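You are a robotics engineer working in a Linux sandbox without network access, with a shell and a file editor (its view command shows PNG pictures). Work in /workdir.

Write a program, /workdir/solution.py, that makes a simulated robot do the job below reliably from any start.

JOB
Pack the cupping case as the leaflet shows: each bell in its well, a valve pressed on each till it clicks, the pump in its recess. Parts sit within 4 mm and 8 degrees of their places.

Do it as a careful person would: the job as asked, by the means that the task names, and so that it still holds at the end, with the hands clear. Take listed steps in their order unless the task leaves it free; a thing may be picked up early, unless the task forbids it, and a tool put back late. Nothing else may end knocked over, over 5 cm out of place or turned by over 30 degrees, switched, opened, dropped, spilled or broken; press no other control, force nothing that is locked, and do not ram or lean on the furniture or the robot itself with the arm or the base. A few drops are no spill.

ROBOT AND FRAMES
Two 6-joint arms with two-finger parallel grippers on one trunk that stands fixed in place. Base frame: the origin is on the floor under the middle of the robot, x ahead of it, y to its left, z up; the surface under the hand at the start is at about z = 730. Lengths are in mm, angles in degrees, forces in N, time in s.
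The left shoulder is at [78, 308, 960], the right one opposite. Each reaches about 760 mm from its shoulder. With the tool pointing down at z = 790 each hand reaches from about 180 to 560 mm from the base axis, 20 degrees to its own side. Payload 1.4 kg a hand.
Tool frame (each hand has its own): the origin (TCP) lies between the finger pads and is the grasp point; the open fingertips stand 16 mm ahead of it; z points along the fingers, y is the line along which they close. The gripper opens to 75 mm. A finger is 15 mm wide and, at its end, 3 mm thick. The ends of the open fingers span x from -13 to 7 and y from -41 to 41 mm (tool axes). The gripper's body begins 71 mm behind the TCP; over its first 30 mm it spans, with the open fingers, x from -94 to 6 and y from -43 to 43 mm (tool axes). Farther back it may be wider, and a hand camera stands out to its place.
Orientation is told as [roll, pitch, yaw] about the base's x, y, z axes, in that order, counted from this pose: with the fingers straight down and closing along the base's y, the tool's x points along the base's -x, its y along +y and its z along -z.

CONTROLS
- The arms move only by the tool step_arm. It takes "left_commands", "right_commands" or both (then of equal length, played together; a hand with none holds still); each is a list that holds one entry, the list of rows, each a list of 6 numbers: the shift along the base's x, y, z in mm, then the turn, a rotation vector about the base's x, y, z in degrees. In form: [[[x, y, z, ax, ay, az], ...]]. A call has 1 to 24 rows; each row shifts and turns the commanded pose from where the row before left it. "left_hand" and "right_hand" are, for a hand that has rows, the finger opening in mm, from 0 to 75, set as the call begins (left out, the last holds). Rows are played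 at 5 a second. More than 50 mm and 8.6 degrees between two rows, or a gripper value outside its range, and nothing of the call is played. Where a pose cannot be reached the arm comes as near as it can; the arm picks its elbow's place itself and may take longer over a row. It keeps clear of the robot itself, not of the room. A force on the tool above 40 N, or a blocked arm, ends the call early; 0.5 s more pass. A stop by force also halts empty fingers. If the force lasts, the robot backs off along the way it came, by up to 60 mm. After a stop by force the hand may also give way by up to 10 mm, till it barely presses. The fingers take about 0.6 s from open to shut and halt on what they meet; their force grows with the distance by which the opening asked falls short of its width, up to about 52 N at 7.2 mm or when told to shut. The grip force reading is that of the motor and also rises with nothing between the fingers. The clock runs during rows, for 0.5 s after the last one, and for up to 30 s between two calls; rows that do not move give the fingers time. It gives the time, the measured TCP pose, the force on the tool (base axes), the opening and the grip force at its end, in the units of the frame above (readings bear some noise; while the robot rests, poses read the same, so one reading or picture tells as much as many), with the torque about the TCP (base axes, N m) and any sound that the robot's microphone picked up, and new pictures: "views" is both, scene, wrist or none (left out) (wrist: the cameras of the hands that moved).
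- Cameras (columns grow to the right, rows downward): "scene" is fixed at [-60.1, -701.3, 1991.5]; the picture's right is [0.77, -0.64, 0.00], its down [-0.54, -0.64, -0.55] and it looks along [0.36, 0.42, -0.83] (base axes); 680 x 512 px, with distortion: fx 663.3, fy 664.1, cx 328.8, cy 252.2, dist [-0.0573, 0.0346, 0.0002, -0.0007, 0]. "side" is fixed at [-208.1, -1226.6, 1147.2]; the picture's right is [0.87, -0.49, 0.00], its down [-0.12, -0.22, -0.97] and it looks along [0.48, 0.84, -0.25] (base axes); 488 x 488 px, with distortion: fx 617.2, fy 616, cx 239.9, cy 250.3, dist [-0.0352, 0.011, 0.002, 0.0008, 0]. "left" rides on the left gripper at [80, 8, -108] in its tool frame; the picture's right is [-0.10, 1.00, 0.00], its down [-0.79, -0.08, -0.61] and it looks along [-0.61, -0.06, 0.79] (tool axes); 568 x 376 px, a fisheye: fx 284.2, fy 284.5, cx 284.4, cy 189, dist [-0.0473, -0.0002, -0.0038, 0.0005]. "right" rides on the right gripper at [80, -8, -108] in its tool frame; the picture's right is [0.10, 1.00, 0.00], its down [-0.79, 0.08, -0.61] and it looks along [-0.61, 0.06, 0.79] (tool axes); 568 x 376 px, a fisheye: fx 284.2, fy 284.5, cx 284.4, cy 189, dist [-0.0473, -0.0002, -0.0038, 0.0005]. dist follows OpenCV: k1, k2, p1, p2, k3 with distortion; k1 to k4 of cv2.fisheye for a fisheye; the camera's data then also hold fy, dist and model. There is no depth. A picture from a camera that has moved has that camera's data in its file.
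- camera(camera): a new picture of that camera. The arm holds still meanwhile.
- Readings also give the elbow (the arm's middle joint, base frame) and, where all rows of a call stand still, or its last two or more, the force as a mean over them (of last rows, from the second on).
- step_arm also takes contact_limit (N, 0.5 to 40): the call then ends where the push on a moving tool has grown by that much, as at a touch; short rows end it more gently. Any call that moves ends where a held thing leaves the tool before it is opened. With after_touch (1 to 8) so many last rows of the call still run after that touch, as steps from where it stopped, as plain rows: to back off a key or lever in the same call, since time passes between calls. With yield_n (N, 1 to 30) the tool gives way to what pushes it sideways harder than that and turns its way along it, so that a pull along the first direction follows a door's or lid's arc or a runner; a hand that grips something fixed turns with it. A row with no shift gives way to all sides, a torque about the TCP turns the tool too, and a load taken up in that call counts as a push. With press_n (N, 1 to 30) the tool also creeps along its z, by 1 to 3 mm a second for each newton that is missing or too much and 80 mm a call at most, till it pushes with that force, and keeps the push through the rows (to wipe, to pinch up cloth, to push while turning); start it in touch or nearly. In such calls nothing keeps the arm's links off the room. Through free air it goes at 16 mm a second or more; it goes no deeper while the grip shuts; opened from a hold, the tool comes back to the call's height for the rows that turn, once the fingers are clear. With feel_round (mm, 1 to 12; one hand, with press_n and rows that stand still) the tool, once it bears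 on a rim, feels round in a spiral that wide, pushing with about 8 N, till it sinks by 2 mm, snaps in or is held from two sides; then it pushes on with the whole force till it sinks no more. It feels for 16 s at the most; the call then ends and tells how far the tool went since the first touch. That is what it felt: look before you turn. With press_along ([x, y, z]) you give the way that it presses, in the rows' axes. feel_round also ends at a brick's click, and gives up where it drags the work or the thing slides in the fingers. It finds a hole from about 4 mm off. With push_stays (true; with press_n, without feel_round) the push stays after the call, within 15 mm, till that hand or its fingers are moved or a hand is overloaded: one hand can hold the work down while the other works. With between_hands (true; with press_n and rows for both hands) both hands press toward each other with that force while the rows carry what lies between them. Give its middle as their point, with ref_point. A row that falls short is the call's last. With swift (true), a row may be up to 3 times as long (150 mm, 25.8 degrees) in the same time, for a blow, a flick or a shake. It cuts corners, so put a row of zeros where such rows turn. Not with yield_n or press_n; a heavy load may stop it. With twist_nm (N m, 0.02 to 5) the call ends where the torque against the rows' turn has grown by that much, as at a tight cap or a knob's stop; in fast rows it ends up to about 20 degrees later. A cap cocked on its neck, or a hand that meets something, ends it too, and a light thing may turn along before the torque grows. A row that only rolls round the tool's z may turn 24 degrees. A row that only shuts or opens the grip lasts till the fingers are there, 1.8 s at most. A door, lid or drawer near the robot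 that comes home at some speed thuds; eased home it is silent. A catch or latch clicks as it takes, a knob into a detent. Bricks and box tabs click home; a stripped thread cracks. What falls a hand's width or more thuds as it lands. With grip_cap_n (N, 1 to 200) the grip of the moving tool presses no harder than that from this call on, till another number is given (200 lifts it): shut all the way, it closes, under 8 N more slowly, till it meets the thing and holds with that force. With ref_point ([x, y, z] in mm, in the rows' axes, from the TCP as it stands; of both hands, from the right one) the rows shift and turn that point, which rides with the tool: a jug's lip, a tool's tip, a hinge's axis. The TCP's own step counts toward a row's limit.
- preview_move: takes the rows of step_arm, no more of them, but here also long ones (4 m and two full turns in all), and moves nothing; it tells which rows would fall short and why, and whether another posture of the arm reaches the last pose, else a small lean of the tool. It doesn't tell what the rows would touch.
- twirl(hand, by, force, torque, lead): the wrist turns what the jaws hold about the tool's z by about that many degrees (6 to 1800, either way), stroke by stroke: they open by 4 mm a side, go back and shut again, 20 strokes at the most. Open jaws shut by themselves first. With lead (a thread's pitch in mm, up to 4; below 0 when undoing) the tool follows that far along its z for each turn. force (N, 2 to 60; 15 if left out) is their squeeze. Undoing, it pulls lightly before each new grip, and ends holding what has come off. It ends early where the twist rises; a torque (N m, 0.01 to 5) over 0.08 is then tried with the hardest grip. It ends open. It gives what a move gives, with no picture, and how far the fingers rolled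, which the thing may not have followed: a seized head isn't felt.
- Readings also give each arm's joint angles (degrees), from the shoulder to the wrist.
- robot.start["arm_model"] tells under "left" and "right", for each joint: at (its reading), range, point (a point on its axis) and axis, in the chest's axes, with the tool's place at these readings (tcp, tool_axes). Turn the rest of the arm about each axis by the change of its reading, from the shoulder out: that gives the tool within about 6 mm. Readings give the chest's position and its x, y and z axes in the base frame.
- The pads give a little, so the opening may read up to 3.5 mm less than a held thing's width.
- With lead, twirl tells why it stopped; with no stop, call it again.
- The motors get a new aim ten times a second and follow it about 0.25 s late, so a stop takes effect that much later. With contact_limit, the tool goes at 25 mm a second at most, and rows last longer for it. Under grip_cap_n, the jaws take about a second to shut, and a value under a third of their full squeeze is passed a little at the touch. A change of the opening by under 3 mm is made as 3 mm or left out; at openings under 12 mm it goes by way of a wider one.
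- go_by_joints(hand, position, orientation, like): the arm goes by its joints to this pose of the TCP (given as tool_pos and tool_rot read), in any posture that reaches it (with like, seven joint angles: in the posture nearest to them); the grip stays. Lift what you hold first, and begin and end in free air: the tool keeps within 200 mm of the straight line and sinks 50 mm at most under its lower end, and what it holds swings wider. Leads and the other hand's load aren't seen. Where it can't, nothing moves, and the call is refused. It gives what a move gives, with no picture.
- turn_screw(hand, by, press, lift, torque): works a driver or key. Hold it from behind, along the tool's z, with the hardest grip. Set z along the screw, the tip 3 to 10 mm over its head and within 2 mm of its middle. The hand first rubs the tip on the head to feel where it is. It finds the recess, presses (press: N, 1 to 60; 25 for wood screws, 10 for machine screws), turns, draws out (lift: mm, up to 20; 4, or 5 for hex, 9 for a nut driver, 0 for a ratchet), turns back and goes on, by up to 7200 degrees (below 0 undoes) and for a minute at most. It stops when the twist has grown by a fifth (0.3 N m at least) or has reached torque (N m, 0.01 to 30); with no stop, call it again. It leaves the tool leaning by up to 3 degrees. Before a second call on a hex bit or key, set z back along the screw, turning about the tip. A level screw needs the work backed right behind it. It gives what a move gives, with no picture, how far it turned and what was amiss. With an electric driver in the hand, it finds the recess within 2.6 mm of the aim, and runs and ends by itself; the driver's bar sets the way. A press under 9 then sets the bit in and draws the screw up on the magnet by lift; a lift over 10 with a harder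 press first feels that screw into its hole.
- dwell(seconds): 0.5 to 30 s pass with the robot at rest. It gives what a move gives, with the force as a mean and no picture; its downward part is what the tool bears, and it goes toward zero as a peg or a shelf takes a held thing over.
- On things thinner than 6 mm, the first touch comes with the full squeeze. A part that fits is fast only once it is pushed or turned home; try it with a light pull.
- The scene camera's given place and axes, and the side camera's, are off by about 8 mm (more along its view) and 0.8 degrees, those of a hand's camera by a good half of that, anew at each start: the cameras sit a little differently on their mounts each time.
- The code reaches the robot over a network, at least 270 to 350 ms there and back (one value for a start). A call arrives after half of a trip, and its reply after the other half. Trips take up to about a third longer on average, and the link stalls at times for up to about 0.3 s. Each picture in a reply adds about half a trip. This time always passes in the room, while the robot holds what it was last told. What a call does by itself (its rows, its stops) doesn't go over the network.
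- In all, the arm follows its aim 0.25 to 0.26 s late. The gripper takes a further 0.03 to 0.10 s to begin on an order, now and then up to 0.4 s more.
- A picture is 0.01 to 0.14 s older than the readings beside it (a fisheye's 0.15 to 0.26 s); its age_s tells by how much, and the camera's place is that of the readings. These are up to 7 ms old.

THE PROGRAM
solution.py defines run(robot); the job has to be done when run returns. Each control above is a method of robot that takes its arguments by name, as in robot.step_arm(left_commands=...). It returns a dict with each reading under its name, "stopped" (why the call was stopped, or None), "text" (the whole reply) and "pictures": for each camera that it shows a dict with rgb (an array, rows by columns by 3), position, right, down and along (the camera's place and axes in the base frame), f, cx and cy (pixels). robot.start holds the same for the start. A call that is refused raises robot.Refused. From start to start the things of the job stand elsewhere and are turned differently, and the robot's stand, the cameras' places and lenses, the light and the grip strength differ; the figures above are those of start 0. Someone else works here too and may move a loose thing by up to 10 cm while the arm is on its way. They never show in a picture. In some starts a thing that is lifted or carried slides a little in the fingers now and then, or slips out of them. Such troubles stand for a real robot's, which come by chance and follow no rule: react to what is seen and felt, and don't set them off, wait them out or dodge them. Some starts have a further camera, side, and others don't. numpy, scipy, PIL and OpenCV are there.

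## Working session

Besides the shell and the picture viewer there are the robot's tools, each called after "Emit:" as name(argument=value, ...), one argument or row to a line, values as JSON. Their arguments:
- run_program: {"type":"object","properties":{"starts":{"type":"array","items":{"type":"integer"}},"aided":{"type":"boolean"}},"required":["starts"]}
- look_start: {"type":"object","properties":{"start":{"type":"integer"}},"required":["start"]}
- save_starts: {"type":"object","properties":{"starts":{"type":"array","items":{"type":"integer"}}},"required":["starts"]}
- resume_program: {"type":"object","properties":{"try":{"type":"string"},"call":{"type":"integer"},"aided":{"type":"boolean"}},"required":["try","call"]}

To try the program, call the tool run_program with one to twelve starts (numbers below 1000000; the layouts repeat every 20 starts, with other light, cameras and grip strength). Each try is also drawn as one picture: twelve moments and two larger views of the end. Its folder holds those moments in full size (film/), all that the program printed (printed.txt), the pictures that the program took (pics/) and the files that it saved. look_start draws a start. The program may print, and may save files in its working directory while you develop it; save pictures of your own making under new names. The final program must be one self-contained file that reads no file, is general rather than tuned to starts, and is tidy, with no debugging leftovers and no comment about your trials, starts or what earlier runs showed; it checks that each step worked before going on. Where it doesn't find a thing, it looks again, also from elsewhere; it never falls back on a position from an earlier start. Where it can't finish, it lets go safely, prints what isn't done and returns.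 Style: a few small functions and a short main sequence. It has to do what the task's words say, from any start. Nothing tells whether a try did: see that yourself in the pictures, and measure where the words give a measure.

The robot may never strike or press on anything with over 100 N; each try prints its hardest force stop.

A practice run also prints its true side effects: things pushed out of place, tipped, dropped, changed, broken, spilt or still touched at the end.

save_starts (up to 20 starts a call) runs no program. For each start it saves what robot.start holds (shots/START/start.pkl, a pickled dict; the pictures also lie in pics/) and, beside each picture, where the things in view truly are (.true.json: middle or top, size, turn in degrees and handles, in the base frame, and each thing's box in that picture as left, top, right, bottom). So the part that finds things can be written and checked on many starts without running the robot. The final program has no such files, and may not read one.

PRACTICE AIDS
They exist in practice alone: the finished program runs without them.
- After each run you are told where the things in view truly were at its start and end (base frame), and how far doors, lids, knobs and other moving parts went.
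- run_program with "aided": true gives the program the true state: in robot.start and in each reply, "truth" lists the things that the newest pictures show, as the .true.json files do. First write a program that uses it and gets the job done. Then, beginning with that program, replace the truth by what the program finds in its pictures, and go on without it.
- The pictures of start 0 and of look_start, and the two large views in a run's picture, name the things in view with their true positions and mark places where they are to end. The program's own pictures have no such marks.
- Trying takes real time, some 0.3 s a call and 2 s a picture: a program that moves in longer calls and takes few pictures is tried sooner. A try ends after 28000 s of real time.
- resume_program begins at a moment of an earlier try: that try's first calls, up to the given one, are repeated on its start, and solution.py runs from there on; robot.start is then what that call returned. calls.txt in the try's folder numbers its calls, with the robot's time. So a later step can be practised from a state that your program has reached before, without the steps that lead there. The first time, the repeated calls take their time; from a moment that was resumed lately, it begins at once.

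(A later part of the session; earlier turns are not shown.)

```bash
cd /workdir; ls; ls runs | tail -20; wc -l src/*.py; cat src/p1.py src/p2.py
```

```text
__pycache__
an1.pkl
an1.py
an2.py
an3.py
an4.py
an5.py
an6.pkl
an6.py
an7.py
build.sh
dev.py
ed.py
kin.py
main.py
main_old.py
mount.pkl
off.py
ov.py
pics
plot.py
rows.pkl
runs
s1.py
s10.py
s2.py
s3.py
s4.py
s5.py
s6.py
s7.py
s8.py
s9.py
sheet.py
shots
solution.py
src
src_c3
start0
stub.py
t1.py
t10.py
t11.py
t12.py
t13.py
t14.py
t15.py
t16.py
t17.py
t18.py
t19.py
t2.py
t20.py
t21.py
t22.py
t23.py
t3.py
t4.py
t5.py
t6.py
t7.py
t8.py
t9.py
v
vis.py
011_start6
012_start0
012_start6
012_start9
013_start6
014_start6
015_start0
015_start1
015_start2
015_start3
015_start4
015_start5
016_start1
016_start12
016_start13
016_start14
016_start15
016_start3
016_start4
016_start7
  159 src/p1.py
  242 src/p2.py
  181 src/p3.py
  128 src/p4.py
  219 src/p5.py
  104 src/p6.py
   75 src/p7.py
  190 src/p8.py
 1298 total
"""Pack the cupping case: the bells by size, then a valve on each bell, then the pump.

The hand cameras first measure each arm's errors against the case and map the table. Every part is
then looked at again just before it is gripped, in the fingers, and after it has been put down.
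Lengths are in mm, angles in degrees, forces in N; poses are 4 x 4 matrices in the base frame.
"""
from collections import namedtuple
from copy import copy
from dataclasses import dataclass
from functools import cached_property

import cv2
import numpy as np
from numpy.linalg import inv, norm
from scipy.ndimage import gaussian_filter, gaussian_filter1d, map_coordinates, maximum_filter
from scipy.optimize import least_squares
from scipy.spatial import ConvexHull
from scipy.spatial.transform import Rotation

X, Y, Z = np.eye(3)
TABLE, TRAY, FOAM = 730., 734., 754.  # heights of the table, a tray's floor and the case's foam
WELL_DEPTH, RECESS_DEPTH = 19., 12.


class Unfinished(Exception):
    """The job cannot go on."""


class Mishap(Exception):
    """Something is not as it was thought to be; the table has to be looked over again."""


def expect(condition, trouble):
    if not condition:
        raise Mishap(trouble)


# ---------------------------------------------------------------- poses

def turn(axis, angle=1.):
    """Rotation matrices for the rotation vectors axis * angle."""
    v = np.asarray(axis, float) * np.asarray(angle, float)[..., None]
    return Rotation.from_rotvec(v.reshape(-1, 3), degrees=True).as_matrix().reshape(v.shape + (3,))


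def pose(R=np.eye(3), p=(0, 0, 0)):
    T = np.zeros(np.broadcast_shapes(np.shape(R)[:-2], np.shape(p)[:-1]) + (4, 4))
    T[..., :3, :3], T[..., :3, 3], T[..., 3, 3] = R, p, 1
    return T


def apply(T, points):
    return np.asarray(points, float) @ np.swapaxes(T[..., :3, :3], -1, -2) + T[..., None, :3, 3]


def moved(T, step):
    """T shifted by step[:3] and, if given, turned about its origin by step[3:], in base axes."""
    step = np.asarray(step, float)
    R = turn(step[..., 3:]) if step.shape[-1] > 3 else np.eye(3)
    return pose(R @ T[..., :3, :3], T[..., :3, 3] + step[..., :3])


def between(A, B):
    """The step that moves A to B."""
    R = B[..., :3, :3] @ np.swapaxes(A[..., :3, :3], -1, -2)
    w = Rotation.from_matrix(R.reshape(-1, 3, 3)).as_rotvec(degrees=True).reshape(R.shape[:-1])
    return np.concatenate([B[..., :3, 3] - A[..., :3, 3], w], -1)


def level(T, z):
    """An upright pose at that height with the place and heading of T."""
    return pose(turn(Z, np.degrees(np.arctan2(T[1, 0], T[0, 0]))), [*T[:2, 3], z])


def unit(v):
    return v / (norm(v, axis=-1, keepdims=True) + 1e-12)


def grid(*ranges):
    """All combinations of the ranges, one array for each."""
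    return [g.ravel() for g in np.meshgrid(*ranges, indexing='ij')]


def ring(radius, z, n=32):
    return turn(Z, np.arange(n) * 360 / n) @ [radius, 0, z]


def along(corners, spacing):
    """Evenly spaced points on a polyline, and its direction at each."""
    corners = np.asarray(corners, float)
    legs = np.diff(corners, axis=0)
    ends = np.cumsum(norm(legs, axis=1))
    count = max(1, round(ends[-1] / spacing))
    at = (np.arange(count) + .5) * ends[-1] / count
    leg = np.searchsorted(ends, at)
    return corners[leg + 1] - unit(legs[leg]) * (ends[leg] - at)[:, None], unit(legs[leg])


# ---------------------------------------------------------------- the arm's geometry

DOWN = np.diag([-1., 1., -1.])  # the tool's axes with the fingers straight down
LINKS = np.array([[0, 0, 0], [20, 0, 0], [0, 0, 264], [245, 0, 60], [0, 0, -74], [0, 0, 0],
                  [-44, 0, -166.3]])
JOINT_AXES = np.array([Z, Y, Y, Y, X, Z, 0 * Z])
JOINT_LOW = np.array([-100, -60, -57, -178, -80, -118])
JOINT_HIGH = np.array([100, 118, 85, -2, 80, 118])
# Likely size of an arm's errors, link by link: shift, turn, then the joint's sag and play.
ERROR_SIZE = np.array([[1.5, 1.5, 1.5, .4, .4, 1, 0, .2], [.7, .5, .7, .15, 3, .15, .15, .05],
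                       [.7, .5, .7, .15, 3, .15, .3, .05], [.7, .5, .7, .15, 3, .15, .4, .07],
                       [.5, .5, .7, 2, .15, .15, .4, .07], [.5, .5, .5, .15, .15, 2, 0, .05],
                       [1, .5, 1, .15, .15, .1, 0, 0]])
NO_ERRORS = np.zeros_like(ERROR_SIZE)


def forward(base, q, errors=NO_ERRORS, play=np.zeros(6)):
    """The tool's pose at joint angles q; play is the way each joint turned last."""
    q = np.array(q, float)
    lean = np.radians(np.cumsum(q[..., 1:4], -1))
    q[..., 1:4] += errors[1:4, 6] * np.stack(
        [7 * np.sin(lean[..., 0]), 5 * np.cos(lean[..., 1]), -2 * np.sin(lean[..., 2])], -1)
    q += errors[:6, 7] * play
    T = pose(p=base)
    for k, link in enumerate(LINKS):
        R = turn(JOINT_AXES[k], q[..., k]) if k < 6 else DOWN
        T = T @ pose(turn(errors[k, 3:6]) @ R, link + errors[k, :3])
    return T


def inverse(base, T):
    """Joint angles for the tool poses T; the elbow is straight where they are too far."""
    M = T[..., :3, :3] @ DOWN
    wrist = T[..., :3, 3] - M @ LINKS[6] - base
    heading = np.arctan2(wrist[..., 1], wrist[..., 0])
    M = turn(Z, -np.degrees(heading)) @ M
    pitch = np.arctan2(M[..., 0, 2], M[..., 2, 2])
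    out = norm(wrist[..., :2], axis=-1) - LINKS[1, 0] - LINKS[4, 2] * np.sin(pitch)
    up = wrist[..., 2] - LINKS[4, 2] * np.cos(pitch)
    upper, fore = norm(LINKS[2:4], axis=1)
    bend = np.arccos(np.clip((out**2 + up**2 - upper**2 - fore**2) / (2 * upper * fore), -1, 1))
    shoulder = np.arctan2(out, up) - np.arctan2(fore * np.sin(bend), upper + fore * np.cos(bend))
    elbow = bend - np.arctan2(LINKS[3, 0], LINKS[3, 2])
    return np.degrees(np.stack([heading, shoulder, elbow, pitch - shoulder - elbow,
                                -np.arcsin(np.clip(M[..., 1, 2], -1, 1)),
                                np.arctan2(M[..., 1, 0], M[..., 1, 1])], -1))


def aim(p, heading=0., lean=0., roll=0.):
    """Tool pose at p whose fingers lean from straight down toward the heading."""
    return pose(turn(Z, heading) @ turn(-Y, lean) @ turn(X, roll) @ DOWN, p)


# Silhouette of a finger as the hand camera sees it; y counts from the pad's face.
FINGER = np.array([[-50, 2, -34], [-8.2, -.25, 13.6], [4.3, .45, 16.6], [5, 2.7, 15.4],
                   [4.7, 7.6, -11], [4.9, 24.9, -53]])


def both_fingers(points, width):
    side = np.asarray(points, float) + [0, width / 2, 0]
    return side, side[::-1] * [1, -1, 1]


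# ---------------------------------------------------------------- pictures

# Hues under white light, as the logarithms of red / green and blue / green.
PALETTE = {'wood': (.16, -.24), 'green': (-.09, -.14), 'sky': (-.1, .12), 'white': (.02, -.02),
           'glass': (-.06, .02), 'yellow': (.15, -.9), 'pink': (.28, 0), 'navy': (-.22, .25),
           'azure': (-.5, .38)}


class View:
    """A hand camera's picture with the arm's state when it was taken."""

    def __init__(self, arm, picture):
        self.arm, self.picture = arm, picture
        self.q, self.play, self.width = arm.q, arm.play, arm.width
        self.settle()

    def settle(self):
        """Work out the camera's pose from what is now known of the arm."""
        self.tool = forward(self.arm.base, self.q, self.arm.errors, self.play)
        self.pose = self.tool @ self.arm.mount
        for cached in 'clear', 'maps', 'hues':
            self.__dict__.pop(cached, None)

    def project(self, points):
        camera = self.picture
        p = (points - self.pose[:3, 3]) @ self.pose[:3, :3]
        r = np.hypot(p[..., 0], p[..., 1]) + 1e-9
        angle = np.arctan2(r, p[..., 2])
        bent = angle * np.polyval([*camera['dist'][::-1], 1], np.minimum(angle, 1.3)**2) / r
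        return p[..., :2] * bent[..., None] * [camera['f'], camera['fy']] + [camera['cx'], camera['cy']]

    @cached_property
    def clear(self):
        """The pixels that show the room, not the gripper or the lens's rim."""
        camera = self.picture
        rows, columns = np.indices(camera['rgb'].shape[:2])
        hidden = np.uint8(np.hypot(columns - camera['cx'], rows - camera['cy']) > .99 * camera['f'])
        root = [[5, 26, -58], [5, 26, -130], [5, -self.width / 2, -130], [5, -self.width / 2, -56],
                [-70, 2, -56]]
        for finger in both_fingers(np.vstack([FINGER, root, FINGER[:1]]), self.width):
            outline = self.project(apply(self.tool, along(finger, 2)[0]))
            cv2.fillPoly(hidden, [np.int32(outline.round())], 1)
        return cv2.dilate(hidden, np.ones((3, 3))) == 0

    @cached_property
    def maps(self):
        """Brightness and white-balanced hues; not a number where the room is hidden."""
        rgb = np.where(self.clear[..., None], self.picture['rgb'] / self.arm.white, np.nan)
        r, g, b = np.moveaxis(np.float32(rgb), 2, 0)
        return {'light': (r + g + b) / 450, 'blue': (b - (r + g) / 2) / 50, 'yellow': (.4 * g - b) / 100}

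    @cached_property
    def hues(self):
        """The place in the palette of each pixel's hue, counted from 1; 0 where the room is hidden."""
        logs = np.log(cv2.GaussianBlur(self.picture['rgb'], (3, 3), 0) / self.arm.white + 12)
        hues = np.float32(logs[..., [0, 2]] - logs[..., [1]])
        return (1 + np.argmin([((hues - hue)**2).sum(2) for hue in np.float32([*PALETTE.values()])], 0)) * self.clear

    def without(self, parts):
        """This view with the parts blotted out."""
        hidden = np.zeros(self.clear.shape, np.uint8)
        for part in parts:
            for piece in part.kind.pieces:
                pixels = self.project(apply(part.pose, piece.corners))
                if np.ptp(pixels, axis=0).max() < len(hidden):
                    cv2.fillConvexPoly(hidden, cv2.convexHull(np.int32(pixels.round())), 1)
        view = copy(self)
        view.maps = {name: np.where(hidden, np.nan, image) for name, image in self.maps.items()}
        return view


def hues_at(views, points):
    """For each view, the hue in which it shows each point; 0 if it has no good sight of it."""
    return np.array([map_coordinates(view.hues, np.moveaxis(view.project(points), -1, 0)[::-1], order=0)
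                     * (norm(points - view.pose[:3, 3], axis=-1) < 480) for view in views])


def votes(hues, *names):
    """The share of the views that show each point in one of the named hues."""
    return np.isin(hues, [1 + list(PALETTE).index(name) for name in names]).sum(0) / ((hues > 0).sum(0) + .3)


def sample(image, pixels):
    return map_coordinates(image, [pixels[..., 1], pixels[..., 0]], order=1, cval=np.nan)


# A stretch of a thing's outline: points and their directions, in the thing's frame. Left of it,
# as the camera sees it, the named map is higher (sign 1) or lower (-1).
Edge = namedtuple('Edge', 'points directions map sign')
EDGE_SHIFT = {'light': .23, 'blue': 0, 'yellow': -.4}  # blur moves an edge toward its dark side, in pixels


def trace(view, T, edge, reach):
    """Search the picture across an edge.

    Returns the points whose edge was found, their pixels' normals and offsets, and which
    points were in sight.
    """
    points = apply(T, edge.points)
    pixels = view.project(points)
    tangent = unit(view.project(apply(T, edge.points + .3 * edge.directions)) - pixels)
    normals = tangent[:, ::-1] * [1, -1]
    steps = np.arange(-reach - 2, reach + 2.1, .5)
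    profile = sample(view.maps[edge.map], pixels[:, None] + normals[:, None] * steps[:, None])
    slope = 2 * edge.sign * gaussian_filter1d(profile, 1.5, order=1, truncate=2.5)
    in_sight = np.isfinite(slope[:, len(steps) // 2])
    slope = np.nan_to_num(slope)
    best = 3 + (slope * (1 - .5 * (steps / (reach + 2))**2))[:, 3:-3].argmax(1)
    rows = np.arange(len(best))
    best += slope[rows[:, None], best[:, None] + [-1, 0, 1]].argmax(1) - 1
    before, peak, after = slope[rows[:, None], best[:, None] + [-1, 0, 1]].T
    found = in_sight & (peak > .05) & (peak >= np.maximum(before, after)) & (before * after > 0)
    offsets = steps[best] + .25 * (before - after) / np.minimum(before - 2 * peak + after, -1e-9)
    offsets += edge.sign * EDGE_SHIFT[edge.map]
    return points[found], normals[found], offsets[found], in_sight


class Fit(namedtuple('Fit', 'pose spread matched in_sight')):
    """A fitted pose, its covariance, and how many points of the edges in sight were matched."""

    @property
    def share(self):
        return self.matched / max(self.in_sight, 1)

    @property
    def score(self):
        return 3 * self.matched - self.in_sight


def fit(view, edges, T, sigma, reaches=(8, 5, 3, 2)):
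    """Refine a thing's pose until edges(eye) lies on the edges in the picture.

    sigma is how far the pose may be off, for the six parts of a step, or their covariance.
    """
    prior = inv(np.diag(np.square(sigma)) if np.ndim(sigma) == 1 else sigma)
    start, nudges = T, .01 * np.eye(6)
    for reach in reaches:
        traces = [trace(view, T, edge, reach) for edge in edges((inv(T) @ view.pose)[:3, 3])]
        points, normals, offsets, in_sight = map(np.concatenate, zip(*traces))
        shifts = view.project(apply(moved(T, nudges) @ inv(T), points)) - view.project(points)
        slopes, step = 100 * (shifts * normals).sum(2).T, np.zeros(6)
        for scale in np.geomspace(reach, max(.5, reach / 5), 6):
            weights = .5 / scale**2 / (1 + ((offsets - slopes @ step) / scale)**2)**1.5
            spread = inv(slopes.T * weights @ slopes + prior)
            step = spread @ (slopes.T * weights @ offsets + prior @ between(T, start))
        T = moved(T, step)
    return Fit(T, spread, int((abs(offsets - slopes @ step) < .9).sum()), int(in_sight.sum()))


# ---------------------------------------------------------------- the case

WELLS = [(size, np.array([x, y, 0.])) for size, x, y in [
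    ('large', -35, 72), ('large', 35, 72), ('large', 105, 72), ('medium', -105, 72),
    ('medium', 35, 2), ('medium', 105, 2), ('small', -105, 2), ('small', -35, 2)]]
RADII = {'large': 27, 'medium': 22, 'small': 17}  # of the bells' lips
RECESS = np.array([[x, y - 72, 0] for x, y in [
    (-102.1, -17.5), (76.1, -17.5), (76.1, -29.5), (100.5, -29.5), (100.5, 29.5), (76.1, 29.5),
    (76.1, 17.5), (-102.1, 17.5), (-102.1, -17.5)]])
BORDER = np.array([[-1, -1, 0], [1, -1, 0], [1, 1, 0], [-1, 1, 0], [-1, -1, 0]]) * [140.7, 108.2, 0]
CASE_SIZE = np.array([290, 225])


def case_edges(eye):
    """The rims of the wells and of the recess and the foam's border, with the foam on their right."""
    rims = [(centre + ring(RADII[size] + 1.15, 0), np.cross(Z, ring(1, 0))) for size, centre in WELLS]
    border, directions = along(BORDER[::-1], 8)
    behind_wall = ((eye - border) * np.cross(Z, directions)).sum(1) > 0
    lines = *rims, along(RECESS, 6), (border + 1.5 * np.outer(behind_wall, Z), directions)
    return [Edge(*map(np.vstack, zip(*lines)), 'light', -1)]


def fit_case(view, T, packed=(), rough=False):
    """The pose of the case, with parts in the packed seats, as this picture shows it; or None."""
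    stages = [([15, 15, 15, 3, 3, 4], (14, 11, 8)), ([15, 15, 15, 3, 3, 4], (6, 4, 2.5, 2))]
    for sigma, reaches in stages if rough else [([4, 4, 1.5, .3, .3, 1], (8, 5, 3, 2))]:
        found = fit(view.without([Part(seat.kind, T @ seat.pose) for seat in packed]), case_edges, T,
                    sigma, reaches)
        T = found.pose
    return found if found.matched > (70 if rough else 25) and found.share > .7 else None


def search_case(view, packed=()):
    """Look for the case all over a picture, by its edges as they would look from above."""
    cell, half = 4, 46
    xs, ys = np.arange(60, 820, cell), np.arange(-520, 520, cell)
    ground = np.stack(np.meshgrid(xs, ys, [FOAM], indexing='ij'), -1)[:, :, 0]
    slopes = np.nan_to_num(np.dstack(np.gradient(sample(view.maps['light'], view.project(ground)))))
    slopes = cv2.GaussianBlur(np.float32(slopes / (norm(slopes, axis=2)[..., None] + .1)), (0, 0), 1)
    edge, guesses = case_edges(Z)[0], []
    for heading in range(0, 360, 4):
        R = turn(Z, heading)
        template = np.zeros((2 * half + 1, 2 * half + 1, 2), np.float32)
        i, j = np.int32(np.round(edge.points @ R.T / cell))[:, :2].T + half
        np.add.at(template, (i, j), (np.cross(edge.directions, Z) @ R.T)[:, :2])
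        _, score, _, (j, i) = cv2.minMaxLoc(cv2.matchTemplate(slopes, template, cv2.TM_CCORR))
        guesses.append((score, pose(R, ground[i + half, j + half])))
    fits = [fit_case(view, T, packed, rough=True) for _, T in sorted(guesses, key=lambda g: -g[0])[:6]]
    return max(filter(None, fits), key=lambda found: found.score, default=None)


# ---------------------------------------------------------------- calibration

def find_mount(arm, views):
    """Find where the camera sits on the hand from the open fingers' silhouettes."""
    brightest = np.max([view.picture['rgb'] for view in views], 0)
    view = View(arm, dict(views[-1].picture, rgb=brightest))
    view.maps = {'light': np.minimum(brightest.mean(2), 130) / 150}
    edges = [Edge(*along(finger, 3), 'light', 1) for finger in both_fingers(FINGER, arm.width)]
    to_camera = [Edge(apply(inv(arm.mount), edge.points), edge.directions @ arm.mount[:3, :3],
                      *edge[2:]) for edge in edges]
    found = fit(view, lambda eye: to_camera, view.pose, [4, 4, 4, .3, .3, .3],
                (24, 20, 16, 10, 6, 4, 2.5, 2))
    if found.share < .6:
        raise Unfinished(f'the {arm.side} camera does not show its fingers')
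    arm.mount = inv(view.tool) @ view.pose @ inv(found.pose) @ view.pose


def calibrate(arms, sightings):
    """Fit the arms' errors so that all sightings agree on one level case; returns its pose."""
    first = level(sightings[0][1].pose, FOAM)
    noise = np.diag([.5, .5, .5, .1, .1, .1])**2
    groups = [[np.array(column) for column in zip(*[
        (view.q, view.play, inv(view.tool) @ found.pose, inv(np.linalg.cholesky(found.spread + noise)))
        for view, found in sightings if view.arm is arm])] for arm in arms]

    def unpack(x):
        return moved(first, [x[0], x[1], 0, 0, 0, x[2]]), x[3:].reshape(-1, *ERROR_SIZE.shape) * ERROR_SIZE

    def misfit(x):
        case, errors = unpack(x)
        gaps = [weights @ between(case, forward(arm.base, q, error, play) @ seen)[..., None]
                for arm, error, (q, play, seen, weights) in zip(arms, errors, groups)]
        return np.concatenate([x[3:], *[gap.ravel() for gap in gaps]])

    x = least_squares(misfit, np.zeros(3 + len(arms) * ERROR_SIZE.size), loss='soft_l1', f_scale=3,
                      diff_step=1e-4, ftol=1e-3).x
    case, errors = unpack(x)
    for arm, error in zip(arms, errors):
        arm.errors = error
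    return case
```

```bash
cd /workdir; cat src/p3.py src/p4.py
```

```text
# ---------------------------------------------------------------- the parts' shapes

class Piece:
    """A convex piece of a part; the named map is higher (sign 1) or lower (-1) on it than beside it."""

    def __init__(self, corners, map, sign):
        hull = ConvexHull(corners)
        self.corners, self.faces = corners[hull.vertices], np.unique(hull.equations.round(5), axis=0)
        self.looks = map, sign

    def outline(self, eye, spacing):
        ahead = unit(-eye)
        right = unit(np.cross(ahead, [.31, .17, .05]))
        rays = self.corners - eye
        order = ConvexHull(rays @ np.c_[np.cross(ahead, right), right] / (rays @ ahead)[:, None]).vertices
        return along(self.corners[np.r_[order, order[0]]], spacing)

    def pierced(self, points, eye):
        """Whether the line of sight through each point meets the piece at all, and before the point."""
        rates = (eye - points) @ self.faces[:, :3].T + 1e-9
        crossings = -(points @ self.faces[:, :3].T + self.faces[:, 3] + .1) / rates
        enters = np.where(rates < 0, crossings, -np.inf).max(1)
        leaves = np.where(rates > 0, crossings, np.inf).min(1)
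        return enters < leaves, np.maximum(enters, 0) < leaves


def lathe(*profile):
    """Points on a body of revolution about z, from (radius, height) pairs."""
    return np.vstack([ring(radius, z) for radius, z in profile])


def silhouette(pieces, eye, spacing):
    """The edges of the pieces that the eye can see."""
    edges = []
    for piece in pieces:
        points, directions = piece.outline(eye, spacing)
        shown = np.ones(len(points), bool)
        for other in pieces:
            if other is not piece:
                overlaps, hides = other.pierced(points, eye)
                shown &= ~(overlaps if other.looks == piece.looks else hides)
        edges.append(Edge(points[shown], directions[shown], *piece.looks))
    return edges


def band(radius, z, sign, eye):
    """The side that faces the eye of a dark band's upper (sign 1) or lower (-1) edge."""
    outward = ring(1, 0, int(4 * radius))
    points = outward * radius + z * Z
    facing = (unit(eye - points) * outward).sum(1) > .25
    return Edge(points[facing], np.cross(Z, outward[facing]), 'light', sign)


# A box with rounded edges: half its size without the rounding, and the rounding's radius.
Block = namedtuple('Block', 'pose half radius')


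def rod(low, high, radius):
    return Block(pose(p=Z * (low + high) / 2), Z * (high - low) / 2, radius)


def grips(height, depth, headings, leans):
    """Tool poses whose fingertips reach depth beyond the point of a part's axis at that height."""
    return aim(height * Z, *grid(headings, leans)) @ pose(p=[1, 0, depth - 16.5])


def lying(headings):
    return turn(Z, headings) @ turn(Y, 90)


UPRIGHT = np.eye(3)[None]
SPINS = pose(turn(Z, np.arange(0, 360, 10)))
ALL_LEANS = np.arange(-135, 136, 7.5)


@dataclass(eq=False)
class Kind:
    """What is known of a kind of part, in its own frame, whose z is the part's axis."""
    name: str
    count: int
    pieces: list  # its looks
    marks: dict  # hues, and the heights on its axis that show them; it is sought by the first
    blocks: list  # its bulk
    middle: float
    grips: np.ndarray
    widths: np.ndarray
    spins: np.ndarray  # turns that leave it the same
    slack: float  # the tilt from which it falls into a resting pose by itself
    spacing: float
    squeeze: float
    care: float = 2  # how much more an awkward grip counts at the case than elsewhere
    bands: tuple = ()
    entry: float = WELL_DEPTH  # how far above its seat it begins to enter
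    drop: float = 0  # how far above its seat it may be let go

    @cached_property
    def corners(self):
        return np.vstack([piece.corners for piece in self.pieces])

    def edges(self, eye):
        return silhouette(self.pieces, eye, self.spacing) + [band(*line, eye) for line in self.bands]

    def packed_edges(self, eye):
        """What stands out against the foam: a bell's nipple in front of its dome, else the coloured pieces."""
        if not self.bands:
            return silhouette([piece for piece in self.pieces if piece.looks[0] != 'light'], eye, self.spacing)
        _, dome, nipple = self.pieces
        edge = silhouette([dome, nipple], eye, 1)[1]
        ahead = dome.pierced(edge.points, eye)[0]
        return [Edge(edge.points[ahead], edge.directions[ahead], *nipple.looks)]


def bell(size, count):
    lip = RADII[size]
    wall = lip - 1.5
    dome = [(wall * np.cos(a), 34.5 + 20.5 * np.sin(a)) for a in np.radians([0, 13, 26, 39, 52, 65, 78])]
    return Kind(
        f'{size} bell', count,
        [Piece(lathe((lip - 1, 0), (lip, .6), (lip, 2.2), (lip - 1, 2.8)), 'blue', 1),
         Piece(lathe((wall, 2.8), *dome), 'blue', 1), Piece(lathe((4.7, 54.5), (4.7, 63.8)), 'blue', -1)],
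        {'glass': [38]}, [rod(0, 57 - lip, lip - .5), rod(50, 60, 5)], middle=30,
        grips=grips(32, 6, 0, ALL_LEANS), widths=np.full(len(ALL_LEANS), 2 * wall), spins=SPINS, slack=16,
        spacing=2, squeeze=25, bands=[(wall + .2, 11.3, -1), (wall + .2, 14.7, 1)])


def valve():
    across = grips(8.5, 4, 0, ALL_LEANS)
    endwise = pose(turn(X, [90, -90]), 11.5 * Z) @ grips(0, 5, 0, 0)
    return Kind(
        'valve', 8,
        [Piece(lathe((8.5, 0), (8.5, 14), (2.2, 16)), 'yellow', 1),
         Piece(lathe((2.2, 16), (3.25, 19.5), (3.25, 22.7)), 'yellow', 1)],
        {'yellow': [9]}, [rod(4, 9, 9.5), rod(15, 20, 3.5)], middle=9,
        grips=np.concatenate([across, endwise]), widths=np.r_[[17.] * len(across), 23, 23], spins=SPINS,
        slack=23, spacing=1.2, squeeze=50, care=5, entry=8)


def pump():
    handle = Block(pose(p=89.4 * Z), np.array([11.6, 22.9, 4.6]), 4.4)
    octants, rounding = np.transpose(grid(*[[-1, 1]] * 3)), unit(np.transpose(grid(*[[-1, 0, 1]] * 3)))
    box = apply(handle.pose, (octants[:, None] * handle.half + rounding * handle.radius).reshape(-1, 3))
    rolls, leans = np.arange(-24, 25, 8), np.arange(-15, 31, 7.5)
    both = np.concatenate([grips(5, 3, rolls, 90 + leans), grips(5, 3, 180 + rolls, leans - 90)])
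    return Kind(
        'pump', 1,
        [Piece(lathe((7.8, -99), (10.9, -79.3)), 'light', -1),
         Piece(lathe((10.9, -79.3), (15.8, -71.3), (15.8, 42.9)), 'light', 1),
         Piece(lathe((15.8, 42.9), (15.8, 56.8)), 'blue', 1), Piece(box, 'blue', 1)],
        {'azure': [89, 50], 'white': np.arange(-70, 40, 15)}, [rod(-85, 80, 16), handle], middle=0,
        grips=both, widths=np.full(len(both), 32.), spins=SPINS[:1], slack=0, spacing=3, squeeze=30,
        entry=RECESS_DEPTH, drop=7)


BELLS = {'large': bell('large', 3), 'medium': bell('medium', 3), 'small': bell('small', 2)}
VALVE, PUMP = valve(), pump()


@dataclass(eq=False)
class Seat:
    kind: Kind
    pose: np.ndarray  # in the case's frame
    host: 'Seat' = None  # of the bell under a valve


BELL_SEATS = [Seat(BELLS[size], pose(p=centre - WELL_DEPTH * Z)) for size, centre in WELLS]
VALVE_SEATS = [Seat(VALVE, seat.pose @ pose(p=56 * Z), seat) for seat in BELL_SEATS]
PUMP_SEAT = Seat(PUMP, pose(lying(0), [0, -72, 16 - RECESS_DEPTH]))
SEATS = [*BELL_SEATS, *VALVE_SEATS, PUMP_SEAT]  # in the leaflet's order


@dataclass(eq=False)
class Part:
    kind: Kind
    pose: np.ndarray
    seat: Seat = None  # once it is packed

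    @property
    def middle(self):
        return self.pose[:3, 3] + self.kind.middle * self.pose[:3, 2]


# ---------------------------------------------------------------- moving an arm

STIFFNESS = np.array([1.4, 1.4, 1.4, .2, .2, .2])  # of the joints, in N m a degree


class Arm:
    """One arm, moved by the true pose of its tool."""

    def __init__(self, robot, side):
        self.robot, self.side = robot, side
        self.inward = -1 if side == 'left' else 1
        self.base = np.array([60., -300 * self.inward, 960])
        self.errors, self.white = NO_ERRORS, np.ones(3)
        self.q, self.play = np.zeros(6), np.zeros(6)
        self.opening, self.snapped = 75, False
        self.note(robot.start)
        camera = robot.start['pictures'][side]
        axes = Rotation.from_matrix(np.transpose([camera[key] for key in ('right', 'down', 'along')]))
        self.mount = inv(self.tool) @ pose(axes.as_matrix(), camera['position'])

    def note(self, reply):
        angles = Rotation.from_euler('xyz', reply[f'{self.side}_tool_rot'], degrees=True)
        q = inverse(self.base, pose(angles.as_matrix() @ DOWN, reply[f'{self.side}_tool_pos']))
        self.q, self.play = q, np.clip(self.play + (q - self.q) / .2, -1, 1)
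        self.width = reply[f'{self.side}_gripper_width']
        self.snapped |= any(sound in reply['text'].partition('heard')[2] for sound in ('snap', 'click'))
        self.reply = reply

    @property
    def tool(self):
        return forward(self.base, self.q, self.errors, self.play)

    @property
    def loaded(self):
        return self.opening == 0 and self.width > 3

    def joints(self, T, play=np.zeros(6)):
        """The joint readings at which the tool truly is at the poses T."""
        q = inverse(self.base, T)
        for _ in range(3):
            q = inverse(self.base, T @ inv(forward(self.base, q, self.errors, play)) @ forward(self.base, q))
        return q

    def post(self, heading, reach, height, lean):
        """A tool pose given from the arm's foot; the heading counts toward the other arm."""
        heading *= self.inward
        return aim(self.base * [1, 1, 0] + turn(Z, heading) @ [reach, 0, height], heading, lean)

    def step(self, rows, opening=None, **options):
        """Play rows of steps; False if the arm was stopped on the way."""
        if opening is not None:
            self.opening = options[f'{self.side}_hand'] = float(min(opening, 75))
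        for first in range(0, len(rows), 24):
            options[f'{self.side}_commands'] = [np.asarray(rows, float)[first:first + 24].tolist()]
            self.note(self.robot.step_arm(**options))
            if self.reply['stopped']:
                return False
        return True

    def rest(self, rows=1, **options):
        return self.step(np.zeros((rows, 6)), **options)

    def follow(self, path, start=None, **options):
        """Go through a series of joint angles."""
        poses = forward(self.base, np.vstack([self.q if start is None else start, path]))
        rows = between(poses[:-1], poses[1:])
        splits = 1 + np.int32(np.maximum(norm(rows[:, :3], axis=1) / 45, norm(rows[:, 3:], axis=1) / 8))
        return self.step(np.repeat(rows / splits[:, None], splits, 0), **options)

    def line(self, T, pace=20, **options):
        """Move the tool straight to T, by about pace mm a row."""
        step = between(self.tool, T)
        count = int(max(norm(step[:3]) / pace, norm(step[3:]) / 5)) + 1
        poses = moved(self.tool, np.outer(np.arange(1, count + 1) / count, step))
        return self.follow(self.joints(poses, self.play), **options)

    def levers(self):
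        """Each joint's lever, in m, for a force straight up or down on the tool."""
        rises = forward(self.base, self.q + .01 * np.eye(6))[:, 2, 3] - forward(self.base, self.q)[2, 3]
        return rises / np.radians(.01) / 1000

    def lower(self, point, held=np.zeros(3), pace=8):
        """Lower the point held in the tool's frame to the given one, or until it lightly meets something.

        The joints' friction makes a tool wander that goes up and down by turns, so it only goes down,
        and is set right sideways at each step. Returns how far from the point it has stopped.
        """
        give = 1000 * np.radians(self.levers()[:3]**2 / STIFFNESS[:3]).sum()  # in mm a newton
        miss, pushed = point - apply(self.tool, [held])[0], 0
        while miss[2] < -1 and pushed < max(8, 2.5 * give) and not self.reply['stopped']:
            drop, before = np.clip(-miss[2], 2, pace), miss[2]
            self.line(moved(self.tool, [*np.clip(.7 * miss[:2], -4, 4), -drop]))
            miss = point - apply(self.tool, [held])[0]
            pushed = max(0, pushed + drop + before - miss[2])
            LOG('      low', -miss, pushed, arm=self)  # DEV
        return max(-miss[2], norm(miss[:2]) - 3)

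    def press(self):
        """Push straight down, harder and harder until something snaps, then ease off; True if it snapped."""
        start, q, aimed, levers = self.tool, self.q, self.q, self.levers()
        for force in range(8, 44, 4):
            aimed, before = q - force * levers / STIFFNESS, aimed
            going = self.follow(np.linspace(before, aimed, 3)[[1, 2, 2]], before)
            LOG('      press', force, between(start, self.tool)[:5], arm=self)  # DEV
            if not going:
                return self.snapped
            if self.snapped or self.reply[f'{self.side}_ft_force'][2] > 32 or norm(between(start, self.tool)[:2]) > 10:
                break
        self.follow(np.linspace(aimed, q, 6)[1:], aimed)
        LOG('      eased', between(start, self.tool)[:5], arm=self)  # DEV
        return self.snapped

    def path(self, T, rise=0):
        """Joint angles that lead to T, with the shoulder raised by that angle on the way."""
        end, raised = self.joints(T), rise * np.array([0, -1, 0, 1, 0, 0])
        corners = [self.q, *np.clip([self.q + raised, end + raised], JOINT_LOW, JOINT_HIGH), end]
        fine = np.vstack([np.linspace(a, b, 300) for a, b in zip(corners, corners[1:])])
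        poses = forward(self.base, fine)
        steps = between(poses[:-1], poses[1:])
        rows = np.cumsum(np.maximum(norm(steps[:, :3], axis=1) / 35, norm(steps[:, 3:], axis=1) / 7))
        count = int(rows[-1]) + 1
        return fine[1:][np.searchsorted(rows, rows[-1] * (np.arange(1, count + 1) / count))]

    def look(self):
        self.rest(views='wrist')
        return View(self, self.reply['pictures'][self.side])
```

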